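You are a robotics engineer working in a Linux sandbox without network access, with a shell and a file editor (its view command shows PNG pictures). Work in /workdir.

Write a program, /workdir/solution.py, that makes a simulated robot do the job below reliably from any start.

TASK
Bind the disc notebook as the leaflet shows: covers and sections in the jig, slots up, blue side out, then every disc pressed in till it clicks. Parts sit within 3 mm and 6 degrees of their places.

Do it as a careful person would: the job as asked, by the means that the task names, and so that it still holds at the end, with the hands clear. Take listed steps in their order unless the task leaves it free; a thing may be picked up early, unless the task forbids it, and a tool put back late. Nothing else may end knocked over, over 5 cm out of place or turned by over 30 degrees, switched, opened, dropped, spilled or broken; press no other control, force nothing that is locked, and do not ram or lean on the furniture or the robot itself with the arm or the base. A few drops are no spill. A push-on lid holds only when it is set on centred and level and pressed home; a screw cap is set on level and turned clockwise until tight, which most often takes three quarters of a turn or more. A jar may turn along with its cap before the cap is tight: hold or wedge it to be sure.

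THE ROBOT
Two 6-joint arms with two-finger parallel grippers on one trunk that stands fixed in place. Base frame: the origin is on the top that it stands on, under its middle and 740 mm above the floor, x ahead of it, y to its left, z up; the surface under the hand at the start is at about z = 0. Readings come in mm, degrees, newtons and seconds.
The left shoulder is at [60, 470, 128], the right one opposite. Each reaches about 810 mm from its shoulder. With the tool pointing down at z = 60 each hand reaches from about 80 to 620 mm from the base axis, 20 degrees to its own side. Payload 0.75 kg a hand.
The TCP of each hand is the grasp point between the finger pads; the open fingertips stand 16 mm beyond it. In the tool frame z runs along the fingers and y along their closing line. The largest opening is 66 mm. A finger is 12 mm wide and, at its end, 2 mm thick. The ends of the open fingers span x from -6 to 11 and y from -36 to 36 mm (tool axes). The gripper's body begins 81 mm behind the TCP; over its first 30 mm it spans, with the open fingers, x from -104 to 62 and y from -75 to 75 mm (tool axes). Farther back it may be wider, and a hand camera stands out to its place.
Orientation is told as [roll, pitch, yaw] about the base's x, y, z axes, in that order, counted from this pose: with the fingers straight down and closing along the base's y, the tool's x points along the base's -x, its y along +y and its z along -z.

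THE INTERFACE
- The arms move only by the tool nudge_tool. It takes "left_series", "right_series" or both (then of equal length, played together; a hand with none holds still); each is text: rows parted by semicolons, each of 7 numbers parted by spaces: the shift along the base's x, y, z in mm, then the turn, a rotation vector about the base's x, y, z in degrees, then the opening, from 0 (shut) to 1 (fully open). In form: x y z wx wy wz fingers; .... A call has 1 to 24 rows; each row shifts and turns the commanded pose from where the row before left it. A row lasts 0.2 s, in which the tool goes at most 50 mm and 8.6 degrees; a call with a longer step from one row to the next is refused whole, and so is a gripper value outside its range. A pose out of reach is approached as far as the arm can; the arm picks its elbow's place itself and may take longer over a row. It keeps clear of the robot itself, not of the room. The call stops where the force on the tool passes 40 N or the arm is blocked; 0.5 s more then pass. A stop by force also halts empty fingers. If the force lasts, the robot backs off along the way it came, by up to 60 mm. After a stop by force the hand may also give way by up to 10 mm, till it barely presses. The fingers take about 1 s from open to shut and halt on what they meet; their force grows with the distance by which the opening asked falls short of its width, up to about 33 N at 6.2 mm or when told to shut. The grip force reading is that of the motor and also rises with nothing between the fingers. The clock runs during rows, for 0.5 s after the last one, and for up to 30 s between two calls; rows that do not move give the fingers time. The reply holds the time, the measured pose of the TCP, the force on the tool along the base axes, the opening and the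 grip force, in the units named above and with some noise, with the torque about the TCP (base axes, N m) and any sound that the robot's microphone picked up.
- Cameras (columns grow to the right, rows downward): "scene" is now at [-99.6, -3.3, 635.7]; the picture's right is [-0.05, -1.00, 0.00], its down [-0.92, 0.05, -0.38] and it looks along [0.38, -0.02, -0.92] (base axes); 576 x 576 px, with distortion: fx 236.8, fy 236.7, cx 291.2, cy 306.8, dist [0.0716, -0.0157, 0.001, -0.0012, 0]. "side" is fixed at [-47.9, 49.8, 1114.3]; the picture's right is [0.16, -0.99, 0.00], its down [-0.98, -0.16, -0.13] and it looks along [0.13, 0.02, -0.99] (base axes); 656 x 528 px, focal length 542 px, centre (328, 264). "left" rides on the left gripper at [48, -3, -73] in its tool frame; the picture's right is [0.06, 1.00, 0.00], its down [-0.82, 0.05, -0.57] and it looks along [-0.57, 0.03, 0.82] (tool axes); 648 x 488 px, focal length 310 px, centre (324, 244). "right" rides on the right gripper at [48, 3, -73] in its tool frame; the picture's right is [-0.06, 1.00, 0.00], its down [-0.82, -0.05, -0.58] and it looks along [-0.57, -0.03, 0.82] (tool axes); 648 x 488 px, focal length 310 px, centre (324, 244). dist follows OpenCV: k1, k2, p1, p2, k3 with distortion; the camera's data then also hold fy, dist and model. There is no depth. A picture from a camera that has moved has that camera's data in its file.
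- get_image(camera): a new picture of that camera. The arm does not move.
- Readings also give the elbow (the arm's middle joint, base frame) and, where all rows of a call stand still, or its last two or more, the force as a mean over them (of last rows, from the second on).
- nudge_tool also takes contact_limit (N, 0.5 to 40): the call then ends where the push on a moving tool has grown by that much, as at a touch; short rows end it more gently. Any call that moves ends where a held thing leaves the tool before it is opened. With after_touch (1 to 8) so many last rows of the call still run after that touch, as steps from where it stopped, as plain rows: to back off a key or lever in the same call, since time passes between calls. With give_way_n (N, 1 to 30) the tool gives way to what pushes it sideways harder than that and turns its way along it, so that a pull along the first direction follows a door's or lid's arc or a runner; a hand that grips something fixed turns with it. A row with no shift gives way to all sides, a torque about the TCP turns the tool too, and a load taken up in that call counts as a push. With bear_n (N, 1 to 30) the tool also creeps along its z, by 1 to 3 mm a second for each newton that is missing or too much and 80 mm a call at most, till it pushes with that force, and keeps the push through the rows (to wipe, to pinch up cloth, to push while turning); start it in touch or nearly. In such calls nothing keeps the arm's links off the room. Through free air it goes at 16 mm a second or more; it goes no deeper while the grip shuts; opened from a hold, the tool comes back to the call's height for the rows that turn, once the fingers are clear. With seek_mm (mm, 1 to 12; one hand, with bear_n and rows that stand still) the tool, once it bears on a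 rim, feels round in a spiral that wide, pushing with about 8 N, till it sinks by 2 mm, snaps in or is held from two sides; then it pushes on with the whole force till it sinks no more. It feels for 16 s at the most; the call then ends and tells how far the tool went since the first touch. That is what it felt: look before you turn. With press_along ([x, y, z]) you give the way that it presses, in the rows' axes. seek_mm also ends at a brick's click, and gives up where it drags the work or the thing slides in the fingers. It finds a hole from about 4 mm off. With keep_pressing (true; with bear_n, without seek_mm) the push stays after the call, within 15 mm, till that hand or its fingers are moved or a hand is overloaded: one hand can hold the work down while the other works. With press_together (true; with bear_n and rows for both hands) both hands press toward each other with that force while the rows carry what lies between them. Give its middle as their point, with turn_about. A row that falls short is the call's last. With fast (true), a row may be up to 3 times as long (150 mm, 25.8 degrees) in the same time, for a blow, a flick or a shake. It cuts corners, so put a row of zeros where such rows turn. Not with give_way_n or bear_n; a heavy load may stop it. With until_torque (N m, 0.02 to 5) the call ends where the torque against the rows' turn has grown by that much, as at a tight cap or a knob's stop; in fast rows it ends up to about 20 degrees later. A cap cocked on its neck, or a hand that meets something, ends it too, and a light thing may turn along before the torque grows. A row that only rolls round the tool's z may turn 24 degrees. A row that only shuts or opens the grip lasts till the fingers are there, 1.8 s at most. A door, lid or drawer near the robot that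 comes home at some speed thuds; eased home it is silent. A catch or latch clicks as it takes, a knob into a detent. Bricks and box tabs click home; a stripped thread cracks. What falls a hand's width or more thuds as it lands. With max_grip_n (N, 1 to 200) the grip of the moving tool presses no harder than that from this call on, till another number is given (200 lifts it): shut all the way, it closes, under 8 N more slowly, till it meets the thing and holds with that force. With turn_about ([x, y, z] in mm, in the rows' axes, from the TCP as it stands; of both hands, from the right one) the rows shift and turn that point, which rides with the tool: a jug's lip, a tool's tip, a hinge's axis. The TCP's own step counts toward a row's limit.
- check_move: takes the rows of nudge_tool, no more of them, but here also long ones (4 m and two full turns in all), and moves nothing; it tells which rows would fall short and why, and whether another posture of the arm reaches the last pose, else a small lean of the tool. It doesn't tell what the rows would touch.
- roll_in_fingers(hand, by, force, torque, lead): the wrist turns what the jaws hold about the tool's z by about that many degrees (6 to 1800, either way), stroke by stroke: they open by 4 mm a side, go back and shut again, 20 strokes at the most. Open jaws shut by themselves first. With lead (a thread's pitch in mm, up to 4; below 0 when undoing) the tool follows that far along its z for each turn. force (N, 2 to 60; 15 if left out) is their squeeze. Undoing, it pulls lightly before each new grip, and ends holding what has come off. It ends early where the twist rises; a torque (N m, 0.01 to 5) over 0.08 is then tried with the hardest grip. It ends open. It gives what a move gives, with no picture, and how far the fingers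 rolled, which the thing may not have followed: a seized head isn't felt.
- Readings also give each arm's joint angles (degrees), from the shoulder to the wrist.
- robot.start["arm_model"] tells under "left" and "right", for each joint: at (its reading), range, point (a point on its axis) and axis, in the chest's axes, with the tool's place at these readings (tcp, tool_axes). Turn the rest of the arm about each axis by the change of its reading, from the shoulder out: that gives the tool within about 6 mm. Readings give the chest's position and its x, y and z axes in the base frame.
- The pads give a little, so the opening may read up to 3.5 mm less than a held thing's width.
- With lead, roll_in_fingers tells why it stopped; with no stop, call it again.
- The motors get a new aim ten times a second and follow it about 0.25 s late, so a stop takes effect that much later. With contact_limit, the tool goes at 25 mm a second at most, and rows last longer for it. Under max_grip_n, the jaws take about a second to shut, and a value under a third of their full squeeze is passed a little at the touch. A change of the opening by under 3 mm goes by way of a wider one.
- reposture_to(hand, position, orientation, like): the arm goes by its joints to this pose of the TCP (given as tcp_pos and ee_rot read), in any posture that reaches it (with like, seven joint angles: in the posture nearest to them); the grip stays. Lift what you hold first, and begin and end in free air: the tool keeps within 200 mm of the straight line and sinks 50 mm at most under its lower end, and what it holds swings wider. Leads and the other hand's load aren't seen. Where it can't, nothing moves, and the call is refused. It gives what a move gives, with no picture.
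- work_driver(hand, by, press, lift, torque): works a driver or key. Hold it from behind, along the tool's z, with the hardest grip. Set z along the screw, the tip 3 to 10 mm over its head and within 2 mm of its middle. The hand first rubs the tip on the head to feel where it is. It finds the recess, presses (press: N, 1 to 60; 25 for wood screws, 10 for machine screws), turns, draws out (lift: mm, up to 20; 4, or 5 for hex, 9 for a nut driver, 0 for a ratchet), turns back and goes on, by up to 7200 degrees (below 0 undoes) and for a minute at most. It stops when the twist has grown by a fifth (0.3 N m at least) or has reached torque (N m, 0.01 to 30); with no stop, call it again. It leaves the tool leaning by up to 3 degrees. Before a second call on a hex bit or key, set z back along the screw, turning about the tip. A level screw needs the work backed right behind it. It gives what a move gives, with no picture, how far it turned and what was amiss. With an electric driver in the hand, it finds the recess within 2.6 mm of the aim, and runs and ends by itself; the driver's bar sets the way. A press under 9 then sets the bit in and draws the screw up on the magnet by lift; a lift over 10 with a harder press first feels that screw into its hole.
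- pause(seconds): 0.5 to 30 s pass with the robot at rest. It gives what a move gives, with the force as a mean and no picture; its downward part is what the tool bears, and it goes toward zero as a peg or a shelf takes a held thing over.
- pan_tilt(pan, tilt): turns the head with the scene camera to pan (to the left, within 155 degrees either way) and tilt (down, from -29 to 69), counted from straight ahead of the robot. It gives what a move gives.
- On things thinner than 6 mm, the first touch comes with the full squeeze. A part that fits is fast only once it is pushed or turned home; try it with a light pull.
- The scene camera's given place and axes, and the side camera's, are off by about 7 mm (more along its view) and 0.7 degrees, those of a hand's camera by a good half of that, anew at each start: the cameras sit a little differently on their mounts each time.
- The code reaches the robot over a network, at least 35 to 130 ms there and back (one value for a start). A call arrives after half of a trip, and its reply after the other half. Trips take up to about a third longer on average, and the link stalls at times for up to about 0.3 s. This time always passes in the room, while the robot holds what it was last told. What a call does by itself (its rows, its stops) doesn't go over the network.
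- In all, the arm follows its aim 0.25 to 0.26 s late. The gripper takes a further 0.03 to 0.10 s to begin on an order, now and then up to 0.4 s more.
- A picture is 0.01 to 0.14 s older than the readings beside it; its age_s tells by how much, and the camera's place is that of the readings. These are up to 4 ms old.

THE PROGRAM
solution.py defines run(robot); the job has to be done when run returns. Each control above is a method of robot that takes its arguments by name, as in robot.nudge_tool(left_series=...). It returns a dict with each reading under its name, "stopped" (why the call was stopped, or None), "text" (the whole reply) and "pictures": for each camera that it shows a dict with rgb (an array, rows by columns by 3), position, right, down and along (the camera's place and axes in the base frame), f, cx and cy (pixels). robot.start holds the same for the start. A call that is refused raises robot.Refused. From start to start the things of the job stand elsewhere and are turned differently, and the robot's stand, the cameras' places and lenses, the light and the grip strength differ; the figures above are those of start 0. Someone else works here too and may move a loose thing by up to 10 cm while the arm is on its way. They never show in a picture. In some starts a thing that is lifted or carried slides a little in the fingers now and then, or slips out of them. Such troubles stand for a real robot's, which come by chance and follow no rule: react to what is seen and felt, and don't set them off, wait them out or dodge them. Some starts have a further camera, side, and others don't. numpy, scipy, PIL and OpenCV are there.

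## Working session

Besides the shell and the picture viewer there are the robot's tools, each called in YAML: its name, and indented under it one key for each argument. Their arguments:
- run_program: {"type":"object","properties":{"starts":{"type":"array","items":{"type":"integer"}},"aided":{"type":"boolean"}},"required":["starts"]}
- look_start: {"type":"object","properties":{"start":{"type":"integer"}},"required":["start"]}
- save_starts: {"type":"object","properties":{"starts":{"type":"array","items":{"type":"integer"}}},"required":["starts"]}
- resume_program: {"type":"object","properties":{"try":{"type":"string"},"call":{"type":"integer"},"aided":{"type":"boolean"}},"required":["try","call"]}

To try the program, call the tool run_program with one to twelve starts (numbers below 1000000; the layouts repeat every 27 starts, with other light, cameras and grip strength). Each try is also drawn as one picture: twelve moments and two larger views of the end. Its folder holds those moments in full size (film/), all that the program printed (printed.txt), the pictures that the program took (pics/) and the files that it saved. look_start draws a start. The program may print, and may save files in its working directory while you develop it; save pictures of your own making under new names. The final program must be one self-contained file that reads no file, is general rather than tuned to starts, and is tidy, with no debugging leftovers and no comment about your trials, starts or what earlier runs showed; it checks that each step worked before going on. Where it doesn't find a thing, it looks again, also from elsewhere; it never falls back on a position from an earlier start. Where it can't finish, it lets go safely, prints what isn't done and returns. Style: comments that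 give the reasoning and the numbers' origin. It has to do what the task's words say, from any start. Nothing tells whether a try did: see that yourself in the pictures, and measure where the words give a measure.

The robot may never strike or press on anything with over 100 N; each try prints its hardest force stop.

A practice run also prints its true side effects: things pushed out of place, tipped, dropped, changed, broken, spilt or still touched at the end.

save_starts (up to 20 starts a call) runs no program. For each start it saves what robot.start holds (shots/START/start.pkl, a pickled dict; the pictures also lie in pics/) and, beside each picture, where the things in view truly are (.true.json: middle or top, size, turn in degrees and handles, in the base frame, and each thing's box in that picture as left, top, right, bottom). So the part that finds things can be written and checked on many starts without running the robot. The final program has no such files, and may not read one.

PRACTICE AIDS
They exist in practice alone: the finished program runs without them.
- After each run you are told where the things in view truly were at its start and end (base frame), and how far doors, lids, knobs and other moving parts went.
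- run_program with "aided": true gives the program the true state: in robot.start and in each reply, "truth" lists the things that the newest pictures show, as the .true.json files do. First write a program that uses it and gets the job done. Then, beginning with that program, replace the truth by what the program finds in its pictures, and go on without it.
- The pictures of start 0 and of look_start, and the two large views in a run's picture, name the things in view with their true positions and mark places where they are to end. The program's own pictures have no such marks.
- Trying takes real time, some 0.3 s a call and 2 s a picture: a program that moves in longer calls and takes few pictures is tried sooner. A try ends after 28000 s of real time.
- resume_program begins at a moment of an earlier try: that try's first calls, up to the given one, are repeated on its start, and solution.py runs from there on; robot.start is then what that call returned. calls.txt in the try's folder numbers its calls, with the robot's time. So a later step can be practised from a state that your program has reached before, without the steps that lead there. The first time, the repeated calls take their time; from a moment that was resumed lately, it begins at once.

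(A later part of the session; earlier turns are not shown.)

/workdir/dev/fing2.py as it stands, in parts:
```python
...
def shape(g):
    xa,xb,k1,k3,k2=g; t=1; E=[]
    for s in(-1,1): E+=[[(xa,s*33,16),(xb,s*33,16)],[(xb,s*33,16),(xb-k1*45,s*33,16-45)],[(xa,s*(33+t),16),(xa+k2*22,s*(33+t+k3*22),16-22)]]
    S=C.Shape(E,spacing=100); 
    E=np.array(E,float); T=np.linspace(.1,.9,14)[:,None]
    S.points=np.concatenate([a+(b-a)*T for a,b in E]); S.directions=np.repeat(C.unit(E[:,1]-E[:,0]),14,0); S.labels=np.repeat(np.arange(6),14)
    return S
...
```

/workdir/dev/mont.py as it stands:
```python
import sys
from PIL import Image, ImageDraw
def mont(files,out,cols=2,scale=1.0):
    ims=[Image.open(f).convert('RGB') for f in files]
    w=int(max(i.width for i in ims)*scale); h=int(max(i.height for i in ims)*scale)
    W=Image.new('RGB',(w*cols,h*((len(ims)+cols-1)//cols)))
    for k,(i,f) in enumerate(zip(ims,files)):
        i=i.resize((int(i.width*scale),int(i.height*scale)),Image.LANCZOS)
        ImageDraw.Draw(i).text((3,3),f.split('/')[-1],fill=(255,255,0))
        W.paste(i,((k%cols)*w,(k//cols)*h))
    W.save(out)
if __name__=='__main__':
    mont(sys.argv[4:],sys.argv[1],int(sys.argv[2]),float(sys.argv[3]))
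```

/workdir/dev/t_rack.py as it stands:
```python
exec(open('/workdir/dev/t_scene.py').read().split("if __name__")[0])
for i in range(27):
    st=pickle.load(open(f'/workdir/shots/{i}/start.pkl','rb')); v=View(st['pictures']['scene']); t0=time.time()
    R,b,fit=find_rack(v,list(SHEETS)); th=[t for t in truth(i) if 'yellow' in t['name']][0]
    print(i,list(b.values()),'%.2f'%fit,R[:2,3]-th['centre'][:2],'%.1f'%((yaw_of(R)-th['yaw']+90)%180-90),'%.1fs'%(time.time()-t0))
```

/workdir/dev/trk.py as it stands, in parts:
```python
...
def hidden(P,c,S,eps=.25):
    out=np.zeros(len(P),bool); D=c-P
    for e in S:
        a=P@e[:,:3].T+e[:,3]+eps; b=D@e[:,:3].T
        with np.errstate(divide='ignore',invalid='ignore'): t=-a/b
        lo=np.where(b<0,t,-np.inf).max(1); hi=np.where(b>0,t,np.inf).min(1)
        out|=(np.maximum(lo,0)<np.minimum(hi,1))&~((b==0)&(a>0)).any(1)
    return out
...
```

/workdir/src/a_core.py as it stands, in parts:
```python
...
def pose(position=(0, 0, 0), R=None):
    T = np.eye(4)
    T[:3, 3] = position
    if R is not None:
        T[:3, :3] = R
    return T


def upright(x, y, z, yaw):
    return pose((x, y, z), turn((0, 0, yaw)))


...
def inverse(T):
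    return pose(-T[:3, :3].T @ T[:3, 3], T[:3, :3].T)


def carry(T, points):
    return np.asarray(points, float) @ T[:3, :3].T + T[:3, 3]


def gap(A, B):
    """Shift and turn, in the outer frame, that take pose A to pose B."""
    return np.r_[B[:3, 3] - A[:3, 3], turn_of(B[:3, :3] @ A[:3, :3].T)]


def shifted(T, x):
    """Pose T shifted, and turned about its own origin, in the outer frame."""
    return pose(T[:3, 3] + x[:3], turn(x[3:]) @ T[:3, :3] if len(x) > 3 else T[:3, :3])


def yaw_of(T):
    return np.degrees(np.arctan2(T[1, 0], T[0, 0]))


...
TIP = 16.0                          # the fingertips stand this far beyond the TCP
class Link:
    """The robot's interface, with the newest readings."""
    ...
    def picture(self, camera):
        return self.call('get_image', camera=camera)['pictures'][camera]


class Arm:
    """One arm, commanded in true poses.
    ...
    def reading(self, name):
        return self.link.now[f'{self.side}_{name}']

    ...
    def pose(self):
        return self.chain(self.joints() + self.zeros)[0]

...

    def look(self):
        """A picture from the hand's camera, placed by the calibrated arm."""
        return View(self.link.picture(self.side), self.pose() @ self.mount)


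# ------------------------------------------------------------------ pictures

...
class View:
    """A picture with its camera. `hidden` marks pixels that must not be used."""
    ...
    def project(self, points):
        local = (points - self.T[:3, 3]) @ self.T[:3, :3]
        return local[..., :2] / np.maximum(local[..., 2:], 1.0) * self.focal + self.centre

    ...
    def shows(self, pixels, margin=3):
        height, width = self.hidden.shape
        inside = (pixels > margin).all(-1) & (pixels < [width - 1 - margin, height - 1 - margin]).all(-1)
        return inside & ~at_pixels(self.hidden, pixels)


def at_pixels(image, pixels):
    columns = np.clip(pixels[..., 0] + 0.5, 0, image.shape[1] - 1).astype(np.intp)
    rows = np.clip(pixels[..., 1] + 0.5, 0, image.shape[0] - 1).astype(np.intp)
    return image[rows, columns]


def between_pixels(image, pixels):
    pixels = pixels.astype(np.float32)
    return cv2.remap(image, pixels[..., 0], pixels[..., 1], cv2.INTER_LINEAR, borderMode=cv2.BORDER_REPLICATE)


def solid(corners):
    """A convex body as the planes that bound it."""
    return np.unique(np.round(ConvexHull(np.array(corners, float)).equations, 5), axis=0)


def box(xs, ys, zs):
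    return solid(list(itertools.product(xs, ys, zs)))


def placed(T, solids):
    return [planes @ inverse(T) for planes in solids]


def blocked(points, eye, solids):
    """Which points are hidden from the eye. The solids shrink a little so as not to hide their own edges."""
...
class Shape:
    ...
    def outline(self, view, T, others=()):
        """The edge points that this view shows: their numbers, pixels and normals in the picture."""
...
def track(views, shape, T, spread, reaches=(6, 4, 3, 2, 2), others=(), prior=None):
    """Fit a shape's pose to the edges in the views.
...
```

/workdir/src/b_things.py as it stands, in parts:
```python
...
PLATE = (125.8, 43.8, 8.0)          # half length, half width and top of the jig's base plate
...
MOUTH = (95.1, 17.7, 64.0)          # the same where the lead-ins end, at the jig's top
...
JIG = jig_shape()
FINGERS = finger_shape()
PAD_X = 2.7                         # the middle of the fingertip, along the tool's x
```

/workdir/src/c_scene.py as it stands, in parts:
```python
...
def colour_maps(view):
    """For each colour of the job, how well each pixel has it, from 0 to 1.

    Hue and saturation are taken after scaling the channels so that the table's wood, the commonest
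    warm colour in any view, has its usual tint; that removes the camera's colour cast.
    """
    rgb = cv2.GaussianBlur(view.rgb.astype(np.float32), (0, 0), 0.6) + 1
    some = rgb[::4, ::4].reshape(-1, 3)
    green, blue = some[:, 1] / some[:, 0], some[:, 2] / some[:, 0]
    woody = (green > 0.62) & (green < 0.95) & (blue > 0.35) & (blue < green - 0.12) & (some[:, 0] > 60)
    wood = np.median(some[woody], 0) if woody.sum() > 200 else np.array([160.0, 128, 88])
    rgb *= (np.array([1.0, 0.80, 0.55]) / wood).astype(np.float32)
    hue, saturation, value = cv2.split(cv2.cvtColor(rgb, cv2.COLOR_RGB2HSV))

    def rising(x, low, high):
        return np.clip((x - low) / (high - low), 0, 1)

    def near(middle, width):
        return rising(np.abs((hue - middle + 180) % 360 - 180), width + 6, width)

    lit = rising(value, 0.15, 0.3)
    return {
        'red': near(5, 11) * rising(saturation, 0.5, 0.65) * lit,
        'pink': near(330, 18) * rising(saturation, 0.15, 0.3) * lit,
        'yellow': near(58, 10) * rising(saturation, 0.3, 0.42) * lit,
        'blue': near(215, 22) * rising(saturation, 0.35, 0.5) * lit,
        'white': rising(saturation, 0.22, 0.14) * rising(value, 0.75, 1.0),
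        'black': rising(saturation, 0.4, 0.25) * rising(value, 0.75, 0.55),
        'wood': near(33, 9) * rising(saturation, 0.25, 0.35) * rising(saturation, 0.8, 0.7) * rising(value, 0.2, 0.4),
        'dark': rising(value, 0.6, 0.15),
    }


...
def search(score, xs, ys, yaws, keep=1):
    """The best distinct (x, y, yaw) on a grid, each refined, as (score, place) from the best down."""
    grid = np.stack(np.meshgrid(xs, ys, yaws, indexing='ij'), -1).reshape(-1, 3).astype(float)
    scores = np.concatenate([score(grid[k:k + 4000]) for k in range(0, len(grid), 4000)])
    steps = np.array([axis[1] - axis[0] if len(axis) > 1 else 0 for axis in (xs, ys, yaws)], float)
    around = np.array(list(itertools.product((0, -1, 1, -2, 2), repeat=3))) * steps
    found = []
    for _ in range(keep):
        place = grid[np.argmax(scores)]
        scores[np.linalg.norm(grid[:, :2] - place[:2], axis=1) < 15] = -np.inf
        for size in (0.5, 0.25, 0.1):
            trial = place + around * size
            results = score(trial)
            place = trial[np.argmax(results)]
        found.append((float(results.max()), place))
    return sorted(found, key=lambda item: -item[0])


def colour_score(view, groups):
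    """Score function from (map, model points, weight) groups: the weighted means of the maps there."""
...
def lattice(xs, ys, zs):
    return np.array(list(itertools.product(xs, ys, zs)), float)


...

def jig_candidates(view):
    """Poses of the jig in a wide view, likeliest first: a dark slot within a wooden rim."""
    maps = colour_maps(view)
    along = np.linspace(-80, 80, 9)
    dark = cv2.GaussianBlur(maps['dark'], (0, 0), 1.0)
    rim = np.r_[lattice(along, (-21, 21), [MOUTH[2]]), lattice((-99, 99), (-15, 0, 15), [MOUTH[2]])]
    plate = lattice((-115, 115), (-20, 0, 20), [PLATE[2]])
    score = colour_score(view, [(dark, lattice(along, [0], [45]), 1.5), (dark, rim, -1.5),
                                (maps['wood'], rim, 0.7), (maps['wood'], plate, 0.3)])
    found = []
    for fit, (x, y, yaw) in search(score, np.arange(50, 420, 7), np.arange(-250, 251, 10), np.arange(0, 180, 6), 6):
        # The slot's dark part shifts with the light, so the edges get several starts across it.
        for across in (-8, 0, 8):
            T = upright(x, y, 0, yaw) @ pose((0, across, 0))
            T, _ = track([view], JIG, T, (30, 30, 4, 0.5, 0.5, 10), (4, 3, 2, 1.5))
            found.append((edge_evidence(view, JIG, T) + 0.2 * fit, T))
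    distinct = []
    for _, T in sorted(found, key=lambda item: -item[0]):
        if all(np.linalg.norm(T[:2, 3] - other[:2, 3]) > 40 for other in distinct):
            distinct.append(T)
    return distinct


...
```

View /workdir/start0/pics/000_scene.png

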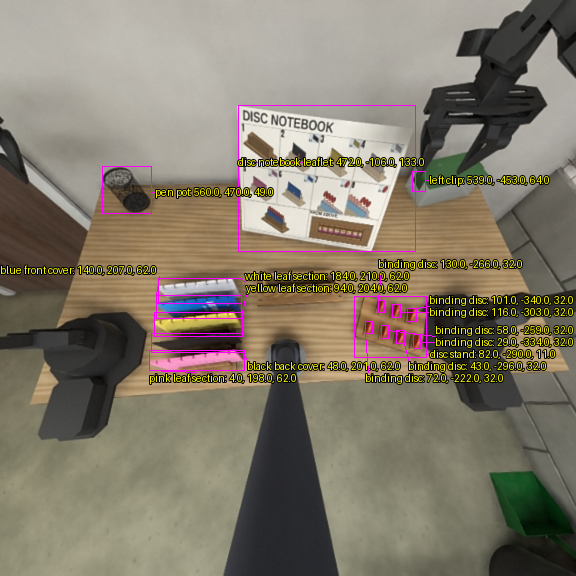

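```bash
cd /workdir; ls runs/005_start0/pics | head -80 | tr '\n' ' '; ls runs/004_start0/pics | tr '\n' ' '; ls pics | tr '\n' ' '; cat shots/0/pics/000_scene.true.json | head -c 1500
```

```text
000_left.json 000_left.png 000_right.json 000_right.png 000_scene.json 000_scene.png 000_side.json 000_side.png 005_left.json 005_left.png 150_left.json 150_left.png 152_left.json 152_left.png 154_left.json 154_left.png 157_left.json 157_left.png 159_left.json 159_left.png 161_left.json 161_left.png 163_left.json 163_left.png 165_left.json 165_left.png 168_left.json 168_left.png 170_left.json 170_left.png 172_left.json 172_left.png 174_left.json 174_left.png 176_left.json 176_left.png 178_left.json 178_left.png 181_left.json 181_left.png 183_left.json 183_left.png 185_left.json 185_left.png 187_left.json 187_left.png 189_left.json 189_left.png 192_left.json 192_left.png 194_left.json 194_left.png 196_left.json 196_left.png 198_left.json 198_left.png 200_left.json 200_left.png 204_left.json 204_left.png 206_left.json 206_left.png 208_left.json 208_left.png 210_left.json 210_left.png 212_left.json 212_left.png 214_left.json 214_left.png 217_left.json 217_left.png 219_left.json 219_left.png 223_right.json 223_right.png 225_right.json 225_right.png 228_right.json 228_right.png 000_left.json 000_left.png 000_right.json 000_right.png 000_scene.json 000_scene.png 000_side.json 000_side.png 004_left.json 004_left.png 007_left.json 007_left.png 009_left.json 009_left.png 011_left.json 011_left.png 015_left.json 015_left.png 017_left.json 017_left.png 019_right.json 019_right.png 021_right.json 021_right.png 025_right.json 025_right.png 027_right.json 027_right.png 030_right.json 030_right.png 031_scene.json 031_scene.png 032_side.json 032_side.png hands.png j1.png j2.png leaf0.png m.png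 m2.png ov0.png ov1.png ov2.png sides.png z.png z2.png {"time_s": 0.0, "things": [{"name": "black back cover", "centre": [48.0, 201.0, 62.0], "size": [178.0, 2.0, 100.0], "yaw": -86.0, "tilt": 2, "foot_top_z": [12.0, 112.0], "box": [151, 333, 243, 352]}, {"name": "yellow leaf section", "centre": [94.0, 204.0, 62.0], "size": [178.0, 6.0, 100.0], "yaw": -86.0, "tilt": 0, "foot_top_z": [12.0, 112.0], "box": [154, 312, 242, 336]}, {"name": "white leaf section", "centre": [184.0, 210.0, 62.0], "size": [178.0, 6.0, 100.0], "yaw": -86.0, "tilt": 0, "foot_top_z": [12.0, 112.0], "box": [158, 278, 241, 303]}, {"name": "pink leaf section", "centre": [4.0, 198.0, 62.0], "size": [178.0, 6.0, 100.0], "yaw": -86.0, "tilt": 0, "foot_top_z": [12.0, 112.0], "box": [149, 350, 244, 370]}, {"name": "blue front cover", "centre": [140.0, 207.0, 62.0], "size": [178.0, 2.0, 100.0], "yaw": -86.0, "tilt": 2, "foot_top_z": [12.0, 112.0], "box": [156, 295, 241, 318]}, {"name": "binding disc", "centre": [72.0, -222.0, 32.0], "size": [5.0, 36.0, 36.0], "yaw": -111.0, "tilt": 4, "foot_top_z": [13.0, 51.0], "box": [365, 321, 372, 333]}, {"name": "binding disc", "centre": [58.0, -259.0, 32.0], "size": [5.0, 36.0, 36.0], "yaw": -111.0, "tilt": 4, "foot_top_z": [13.0, 51.0], "box": [381, 325, 388, 338]}, {"name": "binding disc", "centre": [43.0, -296.0, 32.0], "size": [5.0, 36.0, 36.0], "yaw": -111.0, "tilt": 4, "foot_top_z": [13.0, 51.0], "box": [396, 330, 404, 343]}, {"name": "binding disc", "centre": [29.0, -334.0, 32.0], "size": [5.0, 36.0, 36.0], "yaw": -111.0
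```

```bash
cd /workdir; python3 dev/mont.py pics/m.png 3 0.75 runs/005_start0/pics/{005_left,176_left,204_left,206_left,208_left,223_right}.png runs/004_start0/pics/{025_right,027_right,030_right}.png
```

```text
(no output)
```

View /workdir/pics/m.png

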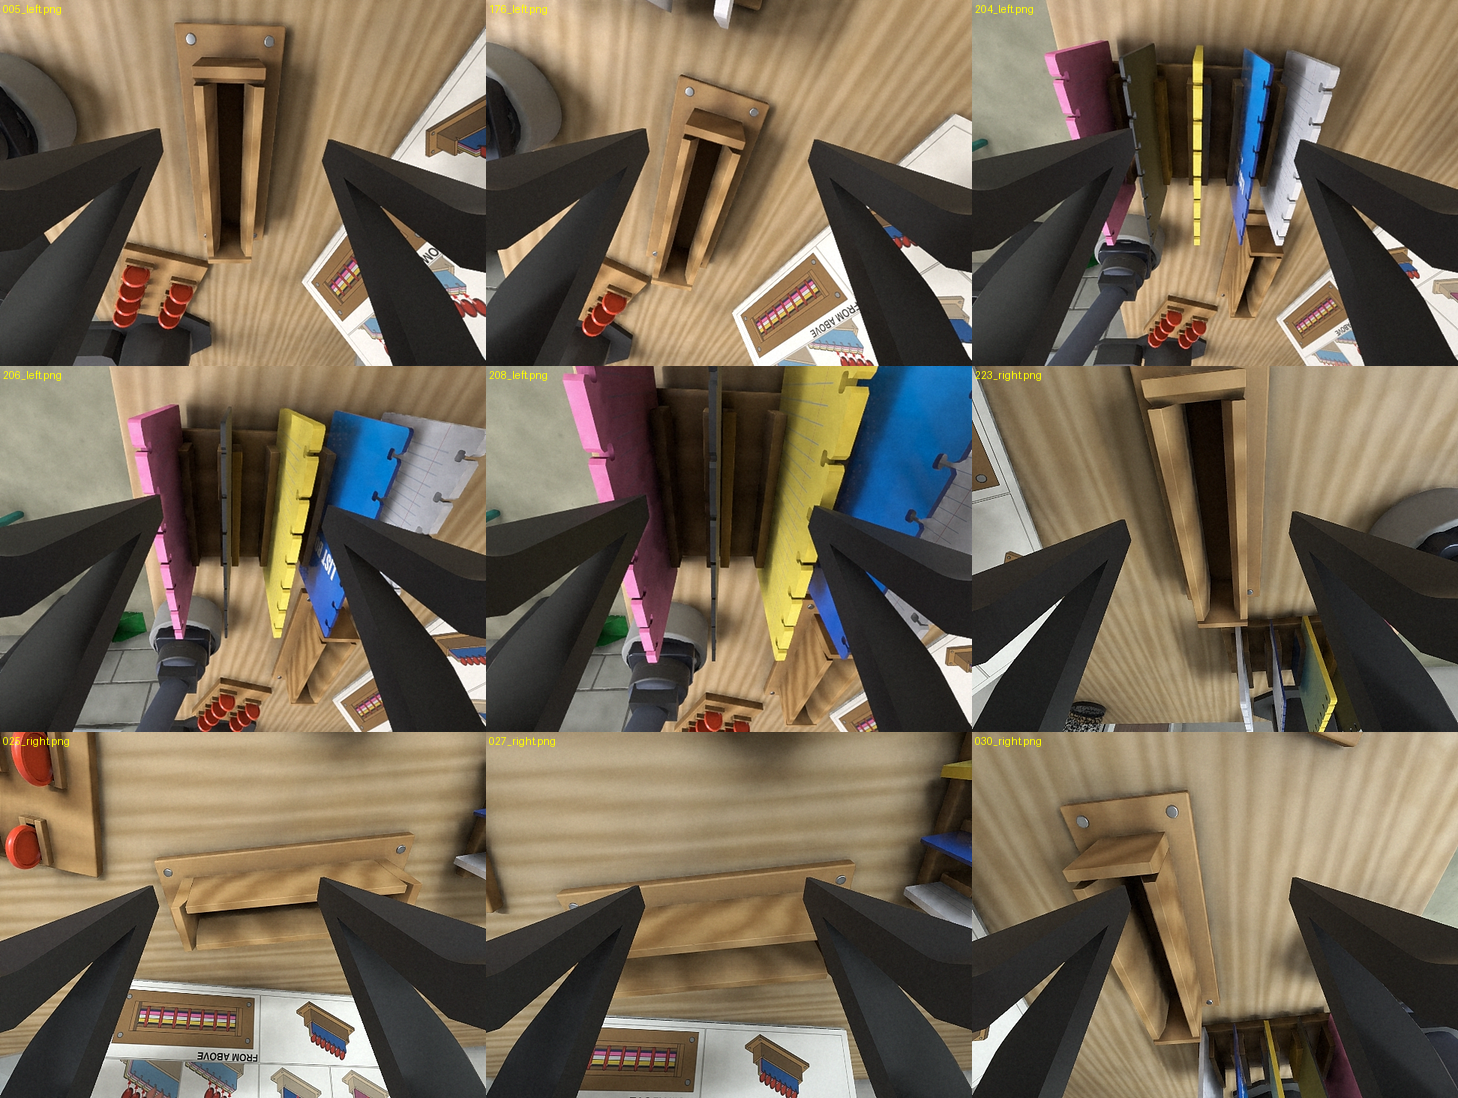

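View /workdir/pics/leaf0.png

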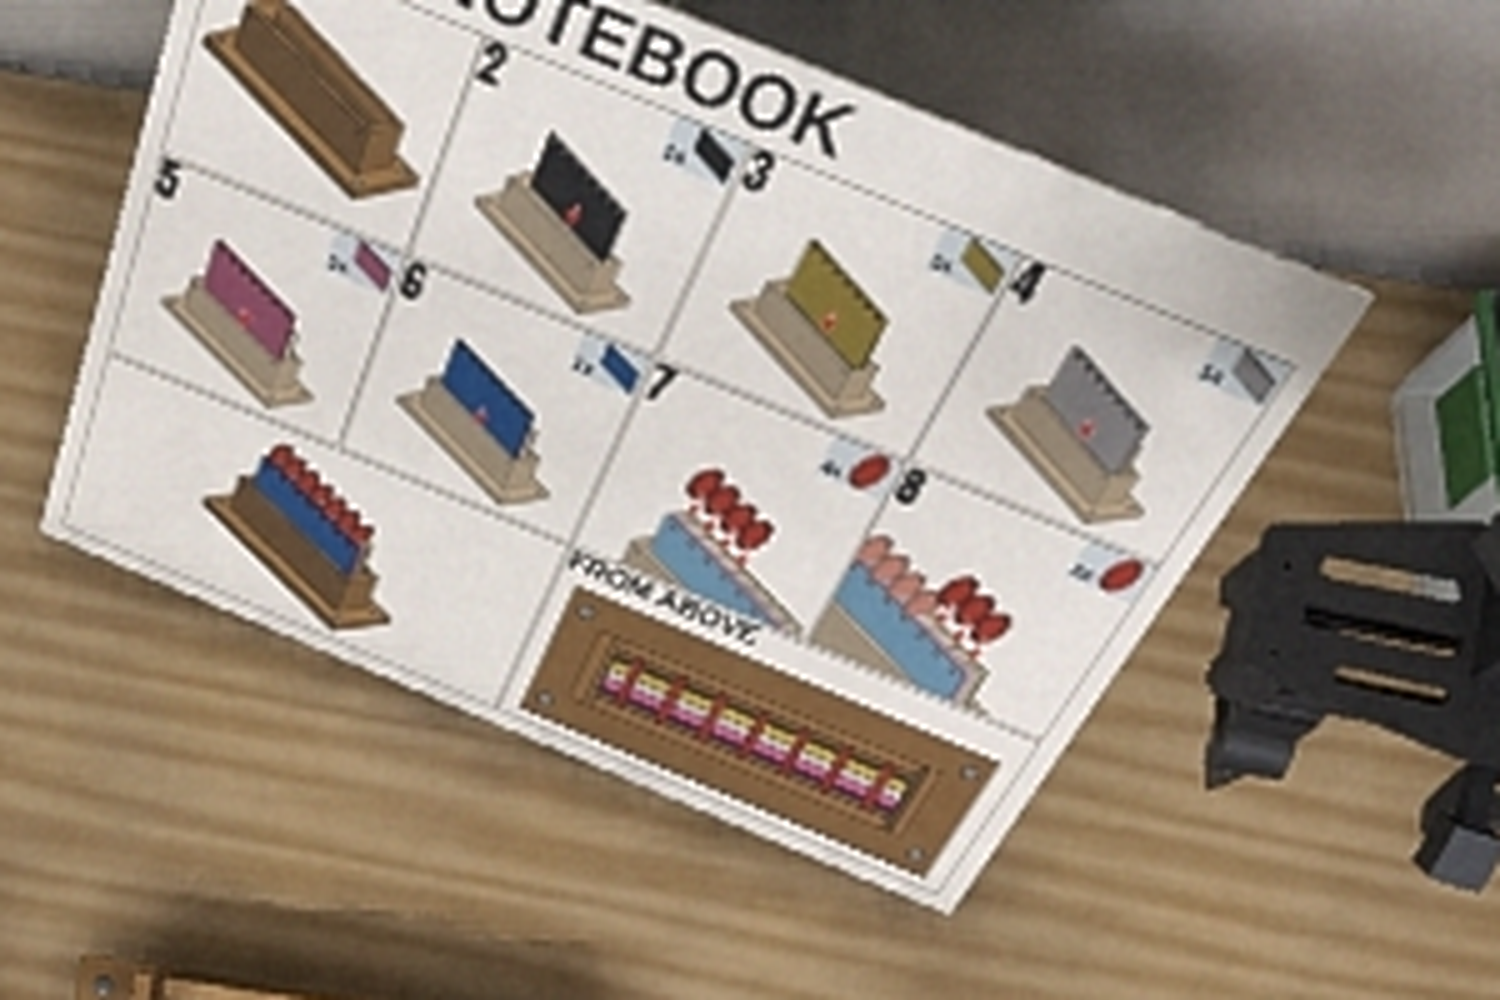

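```bash
cd /workdir; python3 - <<'E'
s=open('src/c_scene.py').read()
old=s[s.index("    Hue and saturation are taken"):s.index("    rgb *= (np.array")]
new='''    Hue and saturation are taken after scaling the channels so that the table's wood, the commonest
    warm colour around the robot's foot, has its usual tint; that removes the camera's colour cast.
    """
    rgb = cv2.GaussianBlur(view.rgb.astype(np.float32), (0, 0), 0.6) + 1
    pixels = view.project(lattice(np.arange(0, 400, 8), np.arange(-400, 401, 8), [0]))
    some = at_pixels(rgb, pixels[view.shows(pixels)])
    green, blue = some[:, 1] / some[:, 0], some[:, 2] / some[:, 0]
    woody = (green > 0.62) & (green < 0.95) & (blue > 0.35) & (blue < green - 0.12) & (some[:, 0] > 60)
    wood = np.median(some[woody], 0) if woody.sum() > 50 else np.array([160.0, 128, 88])
'''
s=s.replace(old,new)
s=s.replace("""'yellow': near(58, 10) * rising(saturation, 0.3, 0.42) * lit,""","""'yellow': near(54, 9) * rising(saturation, 0.38, 0.5) * lit,""")
s=s.replace("""'black': rising(saturation, 0.4, 0.25) * rising(value, 0.75, 0.55),""","""'black': rising(value + 0.5 * saturation, 0.8, 0.55),""")
s=s.replace("near(330, 18)","near(335, 18)")
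open('src/c_scene.py','w').write(s)
E
python3 dev/t_rack.py
```

```text
0 [1, 0, -2, 2, -1] 0.82 [10.  8.] 1.0 0.3s
1 [1, 0, -2, 2, -1] 0.84 [-9.6 -1.6] 0.2 0.3s
2 [1, 0, -2, 2, -1] 0.87 [ 7.2 -2. ] -0.8 0.3s
3 [1, 0, -2, 2, -1] 0.85 [-0.2 -0.2] -1.2 0.4s
4 [1, 0, -2, 2, -1] 0.85 [-4.  -8.2] -1.5 0.3s
5 [1, 0, -2, 2, -1] 0.79 [-0.4  4.6] -0.2 0.3s
6 [1, 0, -2, 2, -1] 0.83 [8.  3.2] 1.0 0.3s
7 [1, 0, -2, 2, -1] 0.87 [3.8 2.2] -0.2 0.3s
8 [1, 0, -2, 2, -1] 0.86 [11.8 12.2] 1.0 0.3s
9 [1, 0, -2, 2, -1] 0.70 [12.8  1. ] 0.2 0.3s
10 [1, 0, -2, 2, -1] 0.85 [ 4. -1.] 0.2 0.3s
11 [1, 0, -2, 2, -1] 0.85 [-2.8 13. ] 2.0 0.4s
12 [-1, 0, 2, -2, 1] 0.52 [ 1.4 18.4] -0.5 0.2s
13 [1, 0, -2, 2, -1] 0.86 [ 5.  -6.2] 0.2 0.3s
14 [1, 0, -2, 2, -1] 0.72 [ 3.  -9.2] 1.0 0.3s
15 [1, 0, -2, 2, -1] 0.80 [-3.  -5.8] -0.2 0.3s
16 [1, 0, -2, 2, -1] 0.83 [8.  1.2] 1.0 0.3s
17 [1, 0, -2, 2, -1] 0.63 [-10.   -8.6] 1.0 0.3s
18 [1, 0, -2, 2, -1] 0.87 [11.2 -7. ] 0.2 0.3s
19 [1, 0, -2, 2, -1] 0.87 [ 4.2 -7.6] -1.5 0.3s
20 [1, 0, -2, 2, -1] 0.81 [ 8.8 -3. ] 0.2 0.3s
21 [1, 0, -2, 2, -1] 0.82 [-7.   5.8] -0.2 0.3s
22 [1, 0, -2, 2, -1] 0.53 [ 7.  10.4] -1.5 0.3s
23 [1, 0, -2, 2, -1] 0.85 [ 8. -4.] 0.0 0.3s
24 [1, 0, -2, 2, -1] 0.85 [ 0.6 -1.4] 1.5 0.3s
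25 [1, 0, -2, 2, -1] 0.58 [8.2 9.6] 1.5 0.2s
26 [1, 0, -2, 2, -1] 0.79 [12.  11.2] 1.2 0.3s
```

```bash
cd /workdir; cat dev/fing2.py; cat dev/cal1.py | head -60; head -5 runs/005_start0/calls.txt; tail -3 runs/005_start0/calls.txt
```

```text
import sys,pickle; sys.path.insert(0,'/workdir/dev'); sys.path.insert(0,'/workdir/src')
from fing import *
import a_core as C
# fit the 3-D lines of the finger outline over many starts (mount errors average to zero)
data=[]
for i in range(27):
    st=pickle.load(open(f'/workdir/shots/{i}/start.pkl','rb'))
    for h in('left','right'):
        pic=st['pictures'][h]; a=C.Arm(C.Link(type('R',(),{'start':st})),h)
        try: T=tips(pic['rgb'].astype(np.float32).mean(2))
        except: continue
        P=np.array([(8.2,-33,16),(-2.2,-33,16),(8.2,33,16),(-2.2,33,16.)])
        s=least_squares(lambda x:(proj(P,a.mount[:3,:3],a.mount[:3,3]+x,pic)-T).ravel(),np.zeros(3))
        if s.cost<8: data.append((C.View(pic,C.shifted(a.mount,s.x)),a.mount))
print(len(data))
def shape(g):
    xa,xb,k1,k3,k2=g; t=1; E=[]
    for s in(-1,1): E+=[[(xa,s*33,16),(xb,s*33,16)],[(xb,s*33,16),(xb-k1*45,s*33,16-45)],[(xa,s*(33+t),16),(xa+k2*22,s*(33+t+k3*22),16-22)]]
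    S=C.Shape(E,spacing=100); 
    E=np.array(E,float); T=np.linspace(.1,.9,14)[:,None]
    S.points=np.concatenate([a+(b-a)*T for a,b in E]); S.directions=np.repeat(C.unit(E[:,1]-E[:,0]),14,0); S.labels=np.repeat(np.arange(6),14)
    return S
g=np.array([8.0,-2.1,.17,.7,.12])
for r in (6,4,3,2,2):
    S=shape(g); M=[]
    for v,m in data:
        seen,px,n=S.outline(v,np.eye(4)); off,c=C.find_edges(v,px,n,r); M.append((seen,px+n*off[:,None],n,c))
    def f(x):
        S=shape(x[:5]); o=[]
        for k,((v,m),(seen,q,n,c)) in enumerate(zip(data,M)):
            y=x[5+6*k:11+6*k]; v.T=C.shifted(m,y); o+=[((v.project(S.points[seen])-q)*n).sum(1)*np.clip(c,0,1)*2,y[:3]/4,y[3:]/.4]
        return np.concatenate(o)
    x0=np.r_[g,np.concatenate([C.gap(m,v.T) for v,m in data])]
    s=least_squares(f,x0,loss='soft_l1',max_nfev=8); f(s.x); g=s.x[:5]; Y=s.x[5:].reshape(-1,6); print(g,Y.mean(0),Y.std(0),np.median(abs(s.fun)))
v=data[1][0]; im=cv2.resize(v.rgb,None,fx=2,fy=2)
for p in v.project(shape(g).points): cv2.circle(im,tuple((p*2+1).astype(int)),1,(0,255,0),-1)
cv2.imwrite('/workdir/pics/z.png',im[250:800,150:1150,::-1])
import sys,pickle,itertools; sys.path.insert(0,'/workdir/dev')
from trk import *
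from scipy.optimize import least_squares
np.set_printoptions(precision=2,suppress=True,linewidth=190,floatmode='fixed')
st,log=pickle.load(open('/workdir/runs/005_start0/log.pkl','rb'))
ja=np.degrees(.04); RJ=rv([0,0,90+ja]); tJ=np.array([211,-47,0.])   # u=+y, v=-x
out=[]
for i,(n,k,r) in enumerate(log):
    if n!='get_image': last=r; continue
    h=k['camera']; pic=r['pictures'][h]
    if last[h+'_tcp_pos'][1]>150: continue
    R=RJ.T@camR(pic); t=RJ.T@(pic['position']-tJ)-[0,0,12]
    R=rv([-1.5,0,0] if h=='left' else [0,0,0])@R
    sc=screws(pic['rgb']); SC=jig_model(G0)[2]; ps=proj(SC,R,t,pic)
    if not len(sc): continue
    dd=np.linalg.norm(ps[:,None]-sc[None,:,:2],axis=2); m=dd.min(1)<30; q=sc[dd.argmin(1)[m],:2]
    if m.sum()<2: print(i,h,'few'); continue
    x=least_squares(lambda x:np.r_[(proj(SC[m],rv(x[3:])@R,t+x[:3],pic)-q).ravel(),x[:3]/5,x[3:]/1.5],np.zeros(6)).x
    R2,t2,o=track(pic,rv(x[3:])@R,t+x[:3],G0,sc=sc)
    print(i,h,m.sum(),len(o['e']),'%.2f'%np.mean(abs(o['e'])<.7),RJ@t2+tJ-pic['position'],lg(RJ@R2@camR(pic).T),o['sd'])
    out.append((i,h,last,pic,R2,t2,o))
pickle.dump(out,open('/workdir/dev/cal1.pkl','wb'))
cv2.imwrite('/workdir/pics/z.png',np.hstack([draw(o[3],o[4],o[5],G0)[:,350:1000] for o in (out[1],out[26])])[...,::-1])
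1 3.3 s nudge_tool
2 5.1 s nudge_tool
3 7.4 s nudge_tool
4 7.5 s get_image
5 8.7 s nudge_tool
237 253.7 s get_image
238 255.0 s nudge_tool
239 255.1 s get_image
```

```bash
cd /workdir; python3 - <<'E'
s=open('src/a_core.py').read()
old=s[s.index("    def look(self):"):s.index("# ------------------------------------------------------------------ pictures")]
new='''    def finger_corners(self):
        """The corners of the two tapering fingers as they stand now, in the tool frame."""
        half = self.reading('opening') / 2
        return [np.array([(x, s * (half + y), z) for xs, ys, z in FINGER_SECTIONS for x in xs for y in ys])
                for s in (1, -1)]

    def solids(self):
        """What this hand hides from another camera."""
        return placed(self.pose(), [solid(corners) for corners in self.finger_corners()] + [GRIPPER_BODY])

    def look(self):
        """A picture from the hand's camera, placed by the calibrated arm, with the fingers masked."""
        view = View(self.link.picture(self.side), self.pose() @ self.mount)
        mask = np.zeros(view.hidden.shape, np.uint8)
        for corners in self.finger_corners():
            pixels = view.project(carry(self.pose(), corners))
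            cv2.fillConvexPoly(mask, cv2.convexHull(np.round(pixels).astype(np.int32)), 1)
        view.hidden = cv2.dilate(mask, np.ones((9, 9))) > 0
        return view


'''
s=s.replace(old,new)
open('src/a_core.py','w').write(s)
s=open('src/b_things.py').read()
s=s.replace('''PAD_X = 2.7  ''','''# A finger's extent along the tool's x, and outward from its pad, at its tip and at its root.
FINGER_SECTIONS = [((-2.3, 7.75), (0, 1.5), TIP), ((-17, 29), (0, 21), TIP - 80)]
GRIPPER_BODY = box((-104, 75), (-75, 75), (-220, -70))
PAD_X = 2.7  ''')
open('src/b_things.py','w').write(s)
E
cat > src/d_calib.py <<'E'


# --------------------------------------------------------------- calibration

def fit_mount(pictures, mount):
    """The hand camera's pose in the tool frame, from the outline of the open fingers.

    The fingers are dark and stand still in the picture, so the brightest value of each pixel over
    several pictures shows them on a clean, light ground.
    """
    view = View({**pictures[0], 'rgb': np.max([p['rgb'] for p in pictures], 0)}, mount)
    light = cv2.GaussianBlur(np.minimum(view.soft.max(2), 11), (0, 0), 1.5)
    _, pixels, normals = FINGERS.outline(view, np.eye(4))
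    # Each normal is turned to point away from its own finger's axis.
    axis = view.project(FINGERS.points * [0, 1, 1] + [PAD_X, 0, -3])
    outward = normals * np.sign(((pixels - axis) * normals).sum(1, keepdims=True))
    shifts = lattice(*[np.arange(-15, 15.1, 1.5)] * 3)
    pixels = view.project(FINGERS.points + shifts[:, None])
    contrast = (at_pixels(light, pixels + 4 * outward) - at_pixels(light, pixels - 4 * outward)).mean(1)
    T = pose(shifts[np.argmax(contrast)])
    T, share = track([view], FINGERS, T, (6, 6, 6, 0.3, 0.3, 0.3), (5, 3, 2, 2))
    return inverse(T) @ mount, share


def lock_on_jig(view, guess):
    """The jig's pose in a near view whose camera may be off by centimetres and degrees."""
    maps = colour_maps(view)
    found = []
    for rise in (-16, 0, 16):
        score = jig_score(view, maps, rise)
        steps = np.arange(-48, 49, 4)
        for _, (x, y, yaw) in search(score, guess[0, 3] + steps, guess[1, 3] + steps,
                                     yaw_of(guess) + np.arange(-10, 11, 2), 2):
            for along in (-8, 0, 8):
                T = upright(x, y, rise, yaw) @ pose((along, 0, 0))
                found.append(track([view], JIG, T, (20, 20, 20, 5, 5, 5), (10, 8, 6, 4, 3, 2, 2)))
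    return max(found, key=lambda item: item[1])
E
python3 - <<'E'
s=open('/workdir/src/c_scene.py').read()
old=s[s.index("def jig_candidates"):s.index("    found = []\n    for fit, (x, y, yaw) in search(score, np.arange(50")]
new='''def jig_score(view, maps, rise=0.0):
    """Score function for the jig: a dark slot within a wooden rim."""
    along, up = np.linspace(-80, 80, 9), (0, 0, rise)
    dark = cv2.GaussianBlur(maps['dark'], (0, 0), 1.0)
    rim = np.r_[lattice(along, (-21, 21), [MOUTH[2]]), lattice((-99, 99), (-15, 0, 15), [MOUTH[2]])] + up
    plate = lattice((-115, 115), (-20, 0, 20), [PLATE[2]]) + up
    return colour_score(view, [(dark, lattice(along, [0], [45]) + up, 1.5), (dark, rim, -1.5),
                               (maps['wood'], rim, 0.7), (maps['wood'], plate, 0.3)])


def jig_candidates(view):
    """Poses of the jig in a wide view, likeliest first."""
    score = jig_score(view, colour_maps(view))
'''
s=s.replace(old,new)
open('/workdir/src/c_scene.py','w').write(s)
E
cat > dev/lib.py <<'E'
import sys,pickle,json,time,os,glob
exec(''.join(open(f).read() for f in sorted(glob.glob('/workdir/src/[a-y]_*.py'))))
np.set_printoptions(precision=2,suppress=True,linewidth=190,floatmode='fixed')
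def truth(i):
    t={}
    for c in ['scene','side','left','right']:
        f=f'/workdir/shots/{i}/pics/000_{c}.true.json'
        if os.path.exists(f):
            for th in json.load(open(f))['things']: t[(th['name'],tuple(th['centre']))]=th
    return list(t.values())
class Fake:
    def __init__(s,st): s.start=st
def draw(view,items,s=2,pts=()):
    im=cv2.resize(view.rgb,None,fx=s,fy=s,interpolation=cv2.INTER_CUBIC)
    h=cv2.resize(view.hidden.astype(np.uint8),None,fx=s,fy=s); im[(cv2.dilate(h,np.ones((3,3)))-h)>0]=(255,0,255)
    for it in items:
        _,px,_=it[0].outline(view,it[1],it[2] if len(it)>2 else ())
        for p in px: cv2.circle(im,tuple(np.round((p+.5)*s-.5).astype(int)),1,(0,255,0),-1)
    for p in pts: cv2.circle(im,tuple(np.round((view.project(np.array(p,float))+.5)*s-.5).astype(int)),2,(0,255,255),-1)
    return im
def save(ims,cols=2,f='/workdir/pics/z.png'):
    ims=list(ims); H=max(i.shape[0] for i in ims); W=max(i.shape[1] for i in ims)
    ims=[np.pad(i,((0,H-i.shape[0]),(0,W-i.shape[1]),(0,0))) for i in ims]
    ims+=[ims[0]*0]*(-len(ims)%cols)
    cv2.imwrite(f,np.vstack([np.hstack(ims[k:k+cols]) for k in range(0,len(ims),cols)])[...,::-1])
E
cat > dev/t_lock.py <<'E'
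exec(open('/workdir/dev/lib.py').read())
sh=[]
for i in range(27):
    st=pickle.load(open(f'/workdir/shots/{i}/start.pkl','rb'))
    for h in('left','right'):
        a=Arm(Link(Fake(st)),h); m,share=fit_mount([st['pictures'][h]],a.mount); sh.append(share)
print(np.sort(sh))
out=pickle.load(open('/workdir/dev/cal2.pkl','rb'))
st,log=pickle.load(open('/workdir/runs/005_start0/log.pkl','rb'))
rng=np.random.default_rng(1)
M={}
for h in('left','right'):
    a=Arm(Link(Fake(st)),h); M[h],share=fit_mount([o[3] for o in out if o[1]==h][:5],a.mount); print(gap(a.mount,M[h]),share)
ims=[]
for i,h,last,pic,R,t,m in out[::2]:
    L=Link(Fake(st)); a=Arm(L,h); a.mount=M[h]; L.now=last; L.picture=lambda c:pic
    v=a.look(); J=upright(211.5,-46,0,90); Tc=J@pose(t,R)
    v.T=shifted(Tc,np.r_[rng.normal(0,9,3),rng.normal(0,2.5,3)]); t0=time.time()
    T,share=lock_on_jig(v,J); print(i,h,gap(v.T@inverse(Tc)@J,T),'%.2f %.1fs'%(share,time.time()-t0))
    ims.append(draw(v,[(JIG,T)],1))
save(ims[:2]+ims[-2:])
E
python3 dev/t_lock.py
```

```text
[0.52 0.83 0.84 0.85 0.86 0.88 0.88 0.90 0.90 0.91 0.93 0.93 0.93 0.93 0.94 0.94 0.95 0.96 0.97 0.97 0.98 0.98 0.98 0.98 0.98 0.98 0.98 0.99 0.99 0.99 0.99 0.99 0.99 0.99 0.99 1.00 1.00
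 1.00 1.00 1.00 1.00 1.00 1.00 1.00 1.00 1.00 1.00 1.00 1.00 1.00 1.00 1.00 1.00 1.00]
[-2.11  0.02  3.88  0.26 -0.43 -0.29] 0.9923076923076923
[ 1.89  1.97  5.77 -0.22 -0.05 -0.32] 0.9307692307692308
3 left [-0.18 -6.30 -1.75  2.78 -0.08 -0.59] 0.58 0.5s
127 left [ -0.19 -10.65  -3.23   4.25   0.02  -0.66] 0.55 0.5s
131 left [-7.03  0.08 -0.03 -0.02 -0.15 -0.02] 0.56 0.5s
135 left [ -7.71 -17.67 -26.11  -0.71   1.41   0.07] 0.51 0.5s
139 left [ 0.22 -0.01  0.07 -0.04 -0.20 -0.02] 0.89 0.5s
143 left [ 0.65 13.12  4.11 -3.04 -1.39 -0.58] 0.60 0.5s
147 left [ 0.45  0.10  0.17 -0.01 -0.42  0.05] 0.89 0.5s
151 left [ 0.50 -0.09 -0.01 -0.09 -0.49  0.07] 0.84 0.5s
155 left [ -6.99  -4.89 -29.13  -0.52   1.65  -0.15] 0.59 0.5s
159 left [-11.40   0.05  -1.37   0.18   3.96   0.07] 0.57 0.5s
163 left [ 0.31 -0.03  0.01 -0.08 -0.34  0.06] 0.84 0.5s
167 left [ 1.52  0.21  0.28  0.09 -1.36  0.02] 0.84 0.5s
171 left [ 0.22 -0.07 -0.09 -0.09 -0.26  0.01] 0.83 0.5s
196 right [ 0.38 -0.06  0.30  0.02 -0.40  0.03] 0.89 0.5s
210 right [-8.24 -0.25 -4.11 -0.64 -0.00 -0.54] 0.56 0.4s
218 right [ 0.33 -0.18  0.25 -0.10 -0.38  0.04] 0.83 0.5s
222 right [ 0.68 -0.04  0.15  0.03 -0.65 -0.18] 0.92 0.4s
226 right [-2.99 -0.41  1.68  0.08  0.32  0.02] 0.80 0.4s
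230 right [ 0.19  0.11 -0.47 -0.04  0.14 -0.03] 0.89 0.4s
236 right [ 0.08 -0.00 -0.01  0.02  0.07 -0.01] 0.89 0.5s
```

```bash
cd /workdir; cat > dev/t_x.py <<'E'
exec(open('/workdir/dev/lib.py').read())
out=pickle.load(open('/workdir/dev/cal2.pkl','rb'))
ims=[]
for i,h,last,pic,R,t,m in out[::5]:
    v=View(pic,pose(t,R))
    for s in SCREWS:
        if not v.shows(v.project(s),20) or blocked(s[None],t,JIG.solids)[0]: continue
        g=np.arange(-10,10,.1); P=np.stack([*np.meshgrid(g,g),np.zeros((200,200))],-1)+s
        im=between_pixels(v.rgb,v.project(P)); cv2.circle(im,(100,100),40,(0,255,0),1); ims.append(im)
save(ims[:14],7)
E
python3 dev/t_x.py
```

```text
(no output)
```

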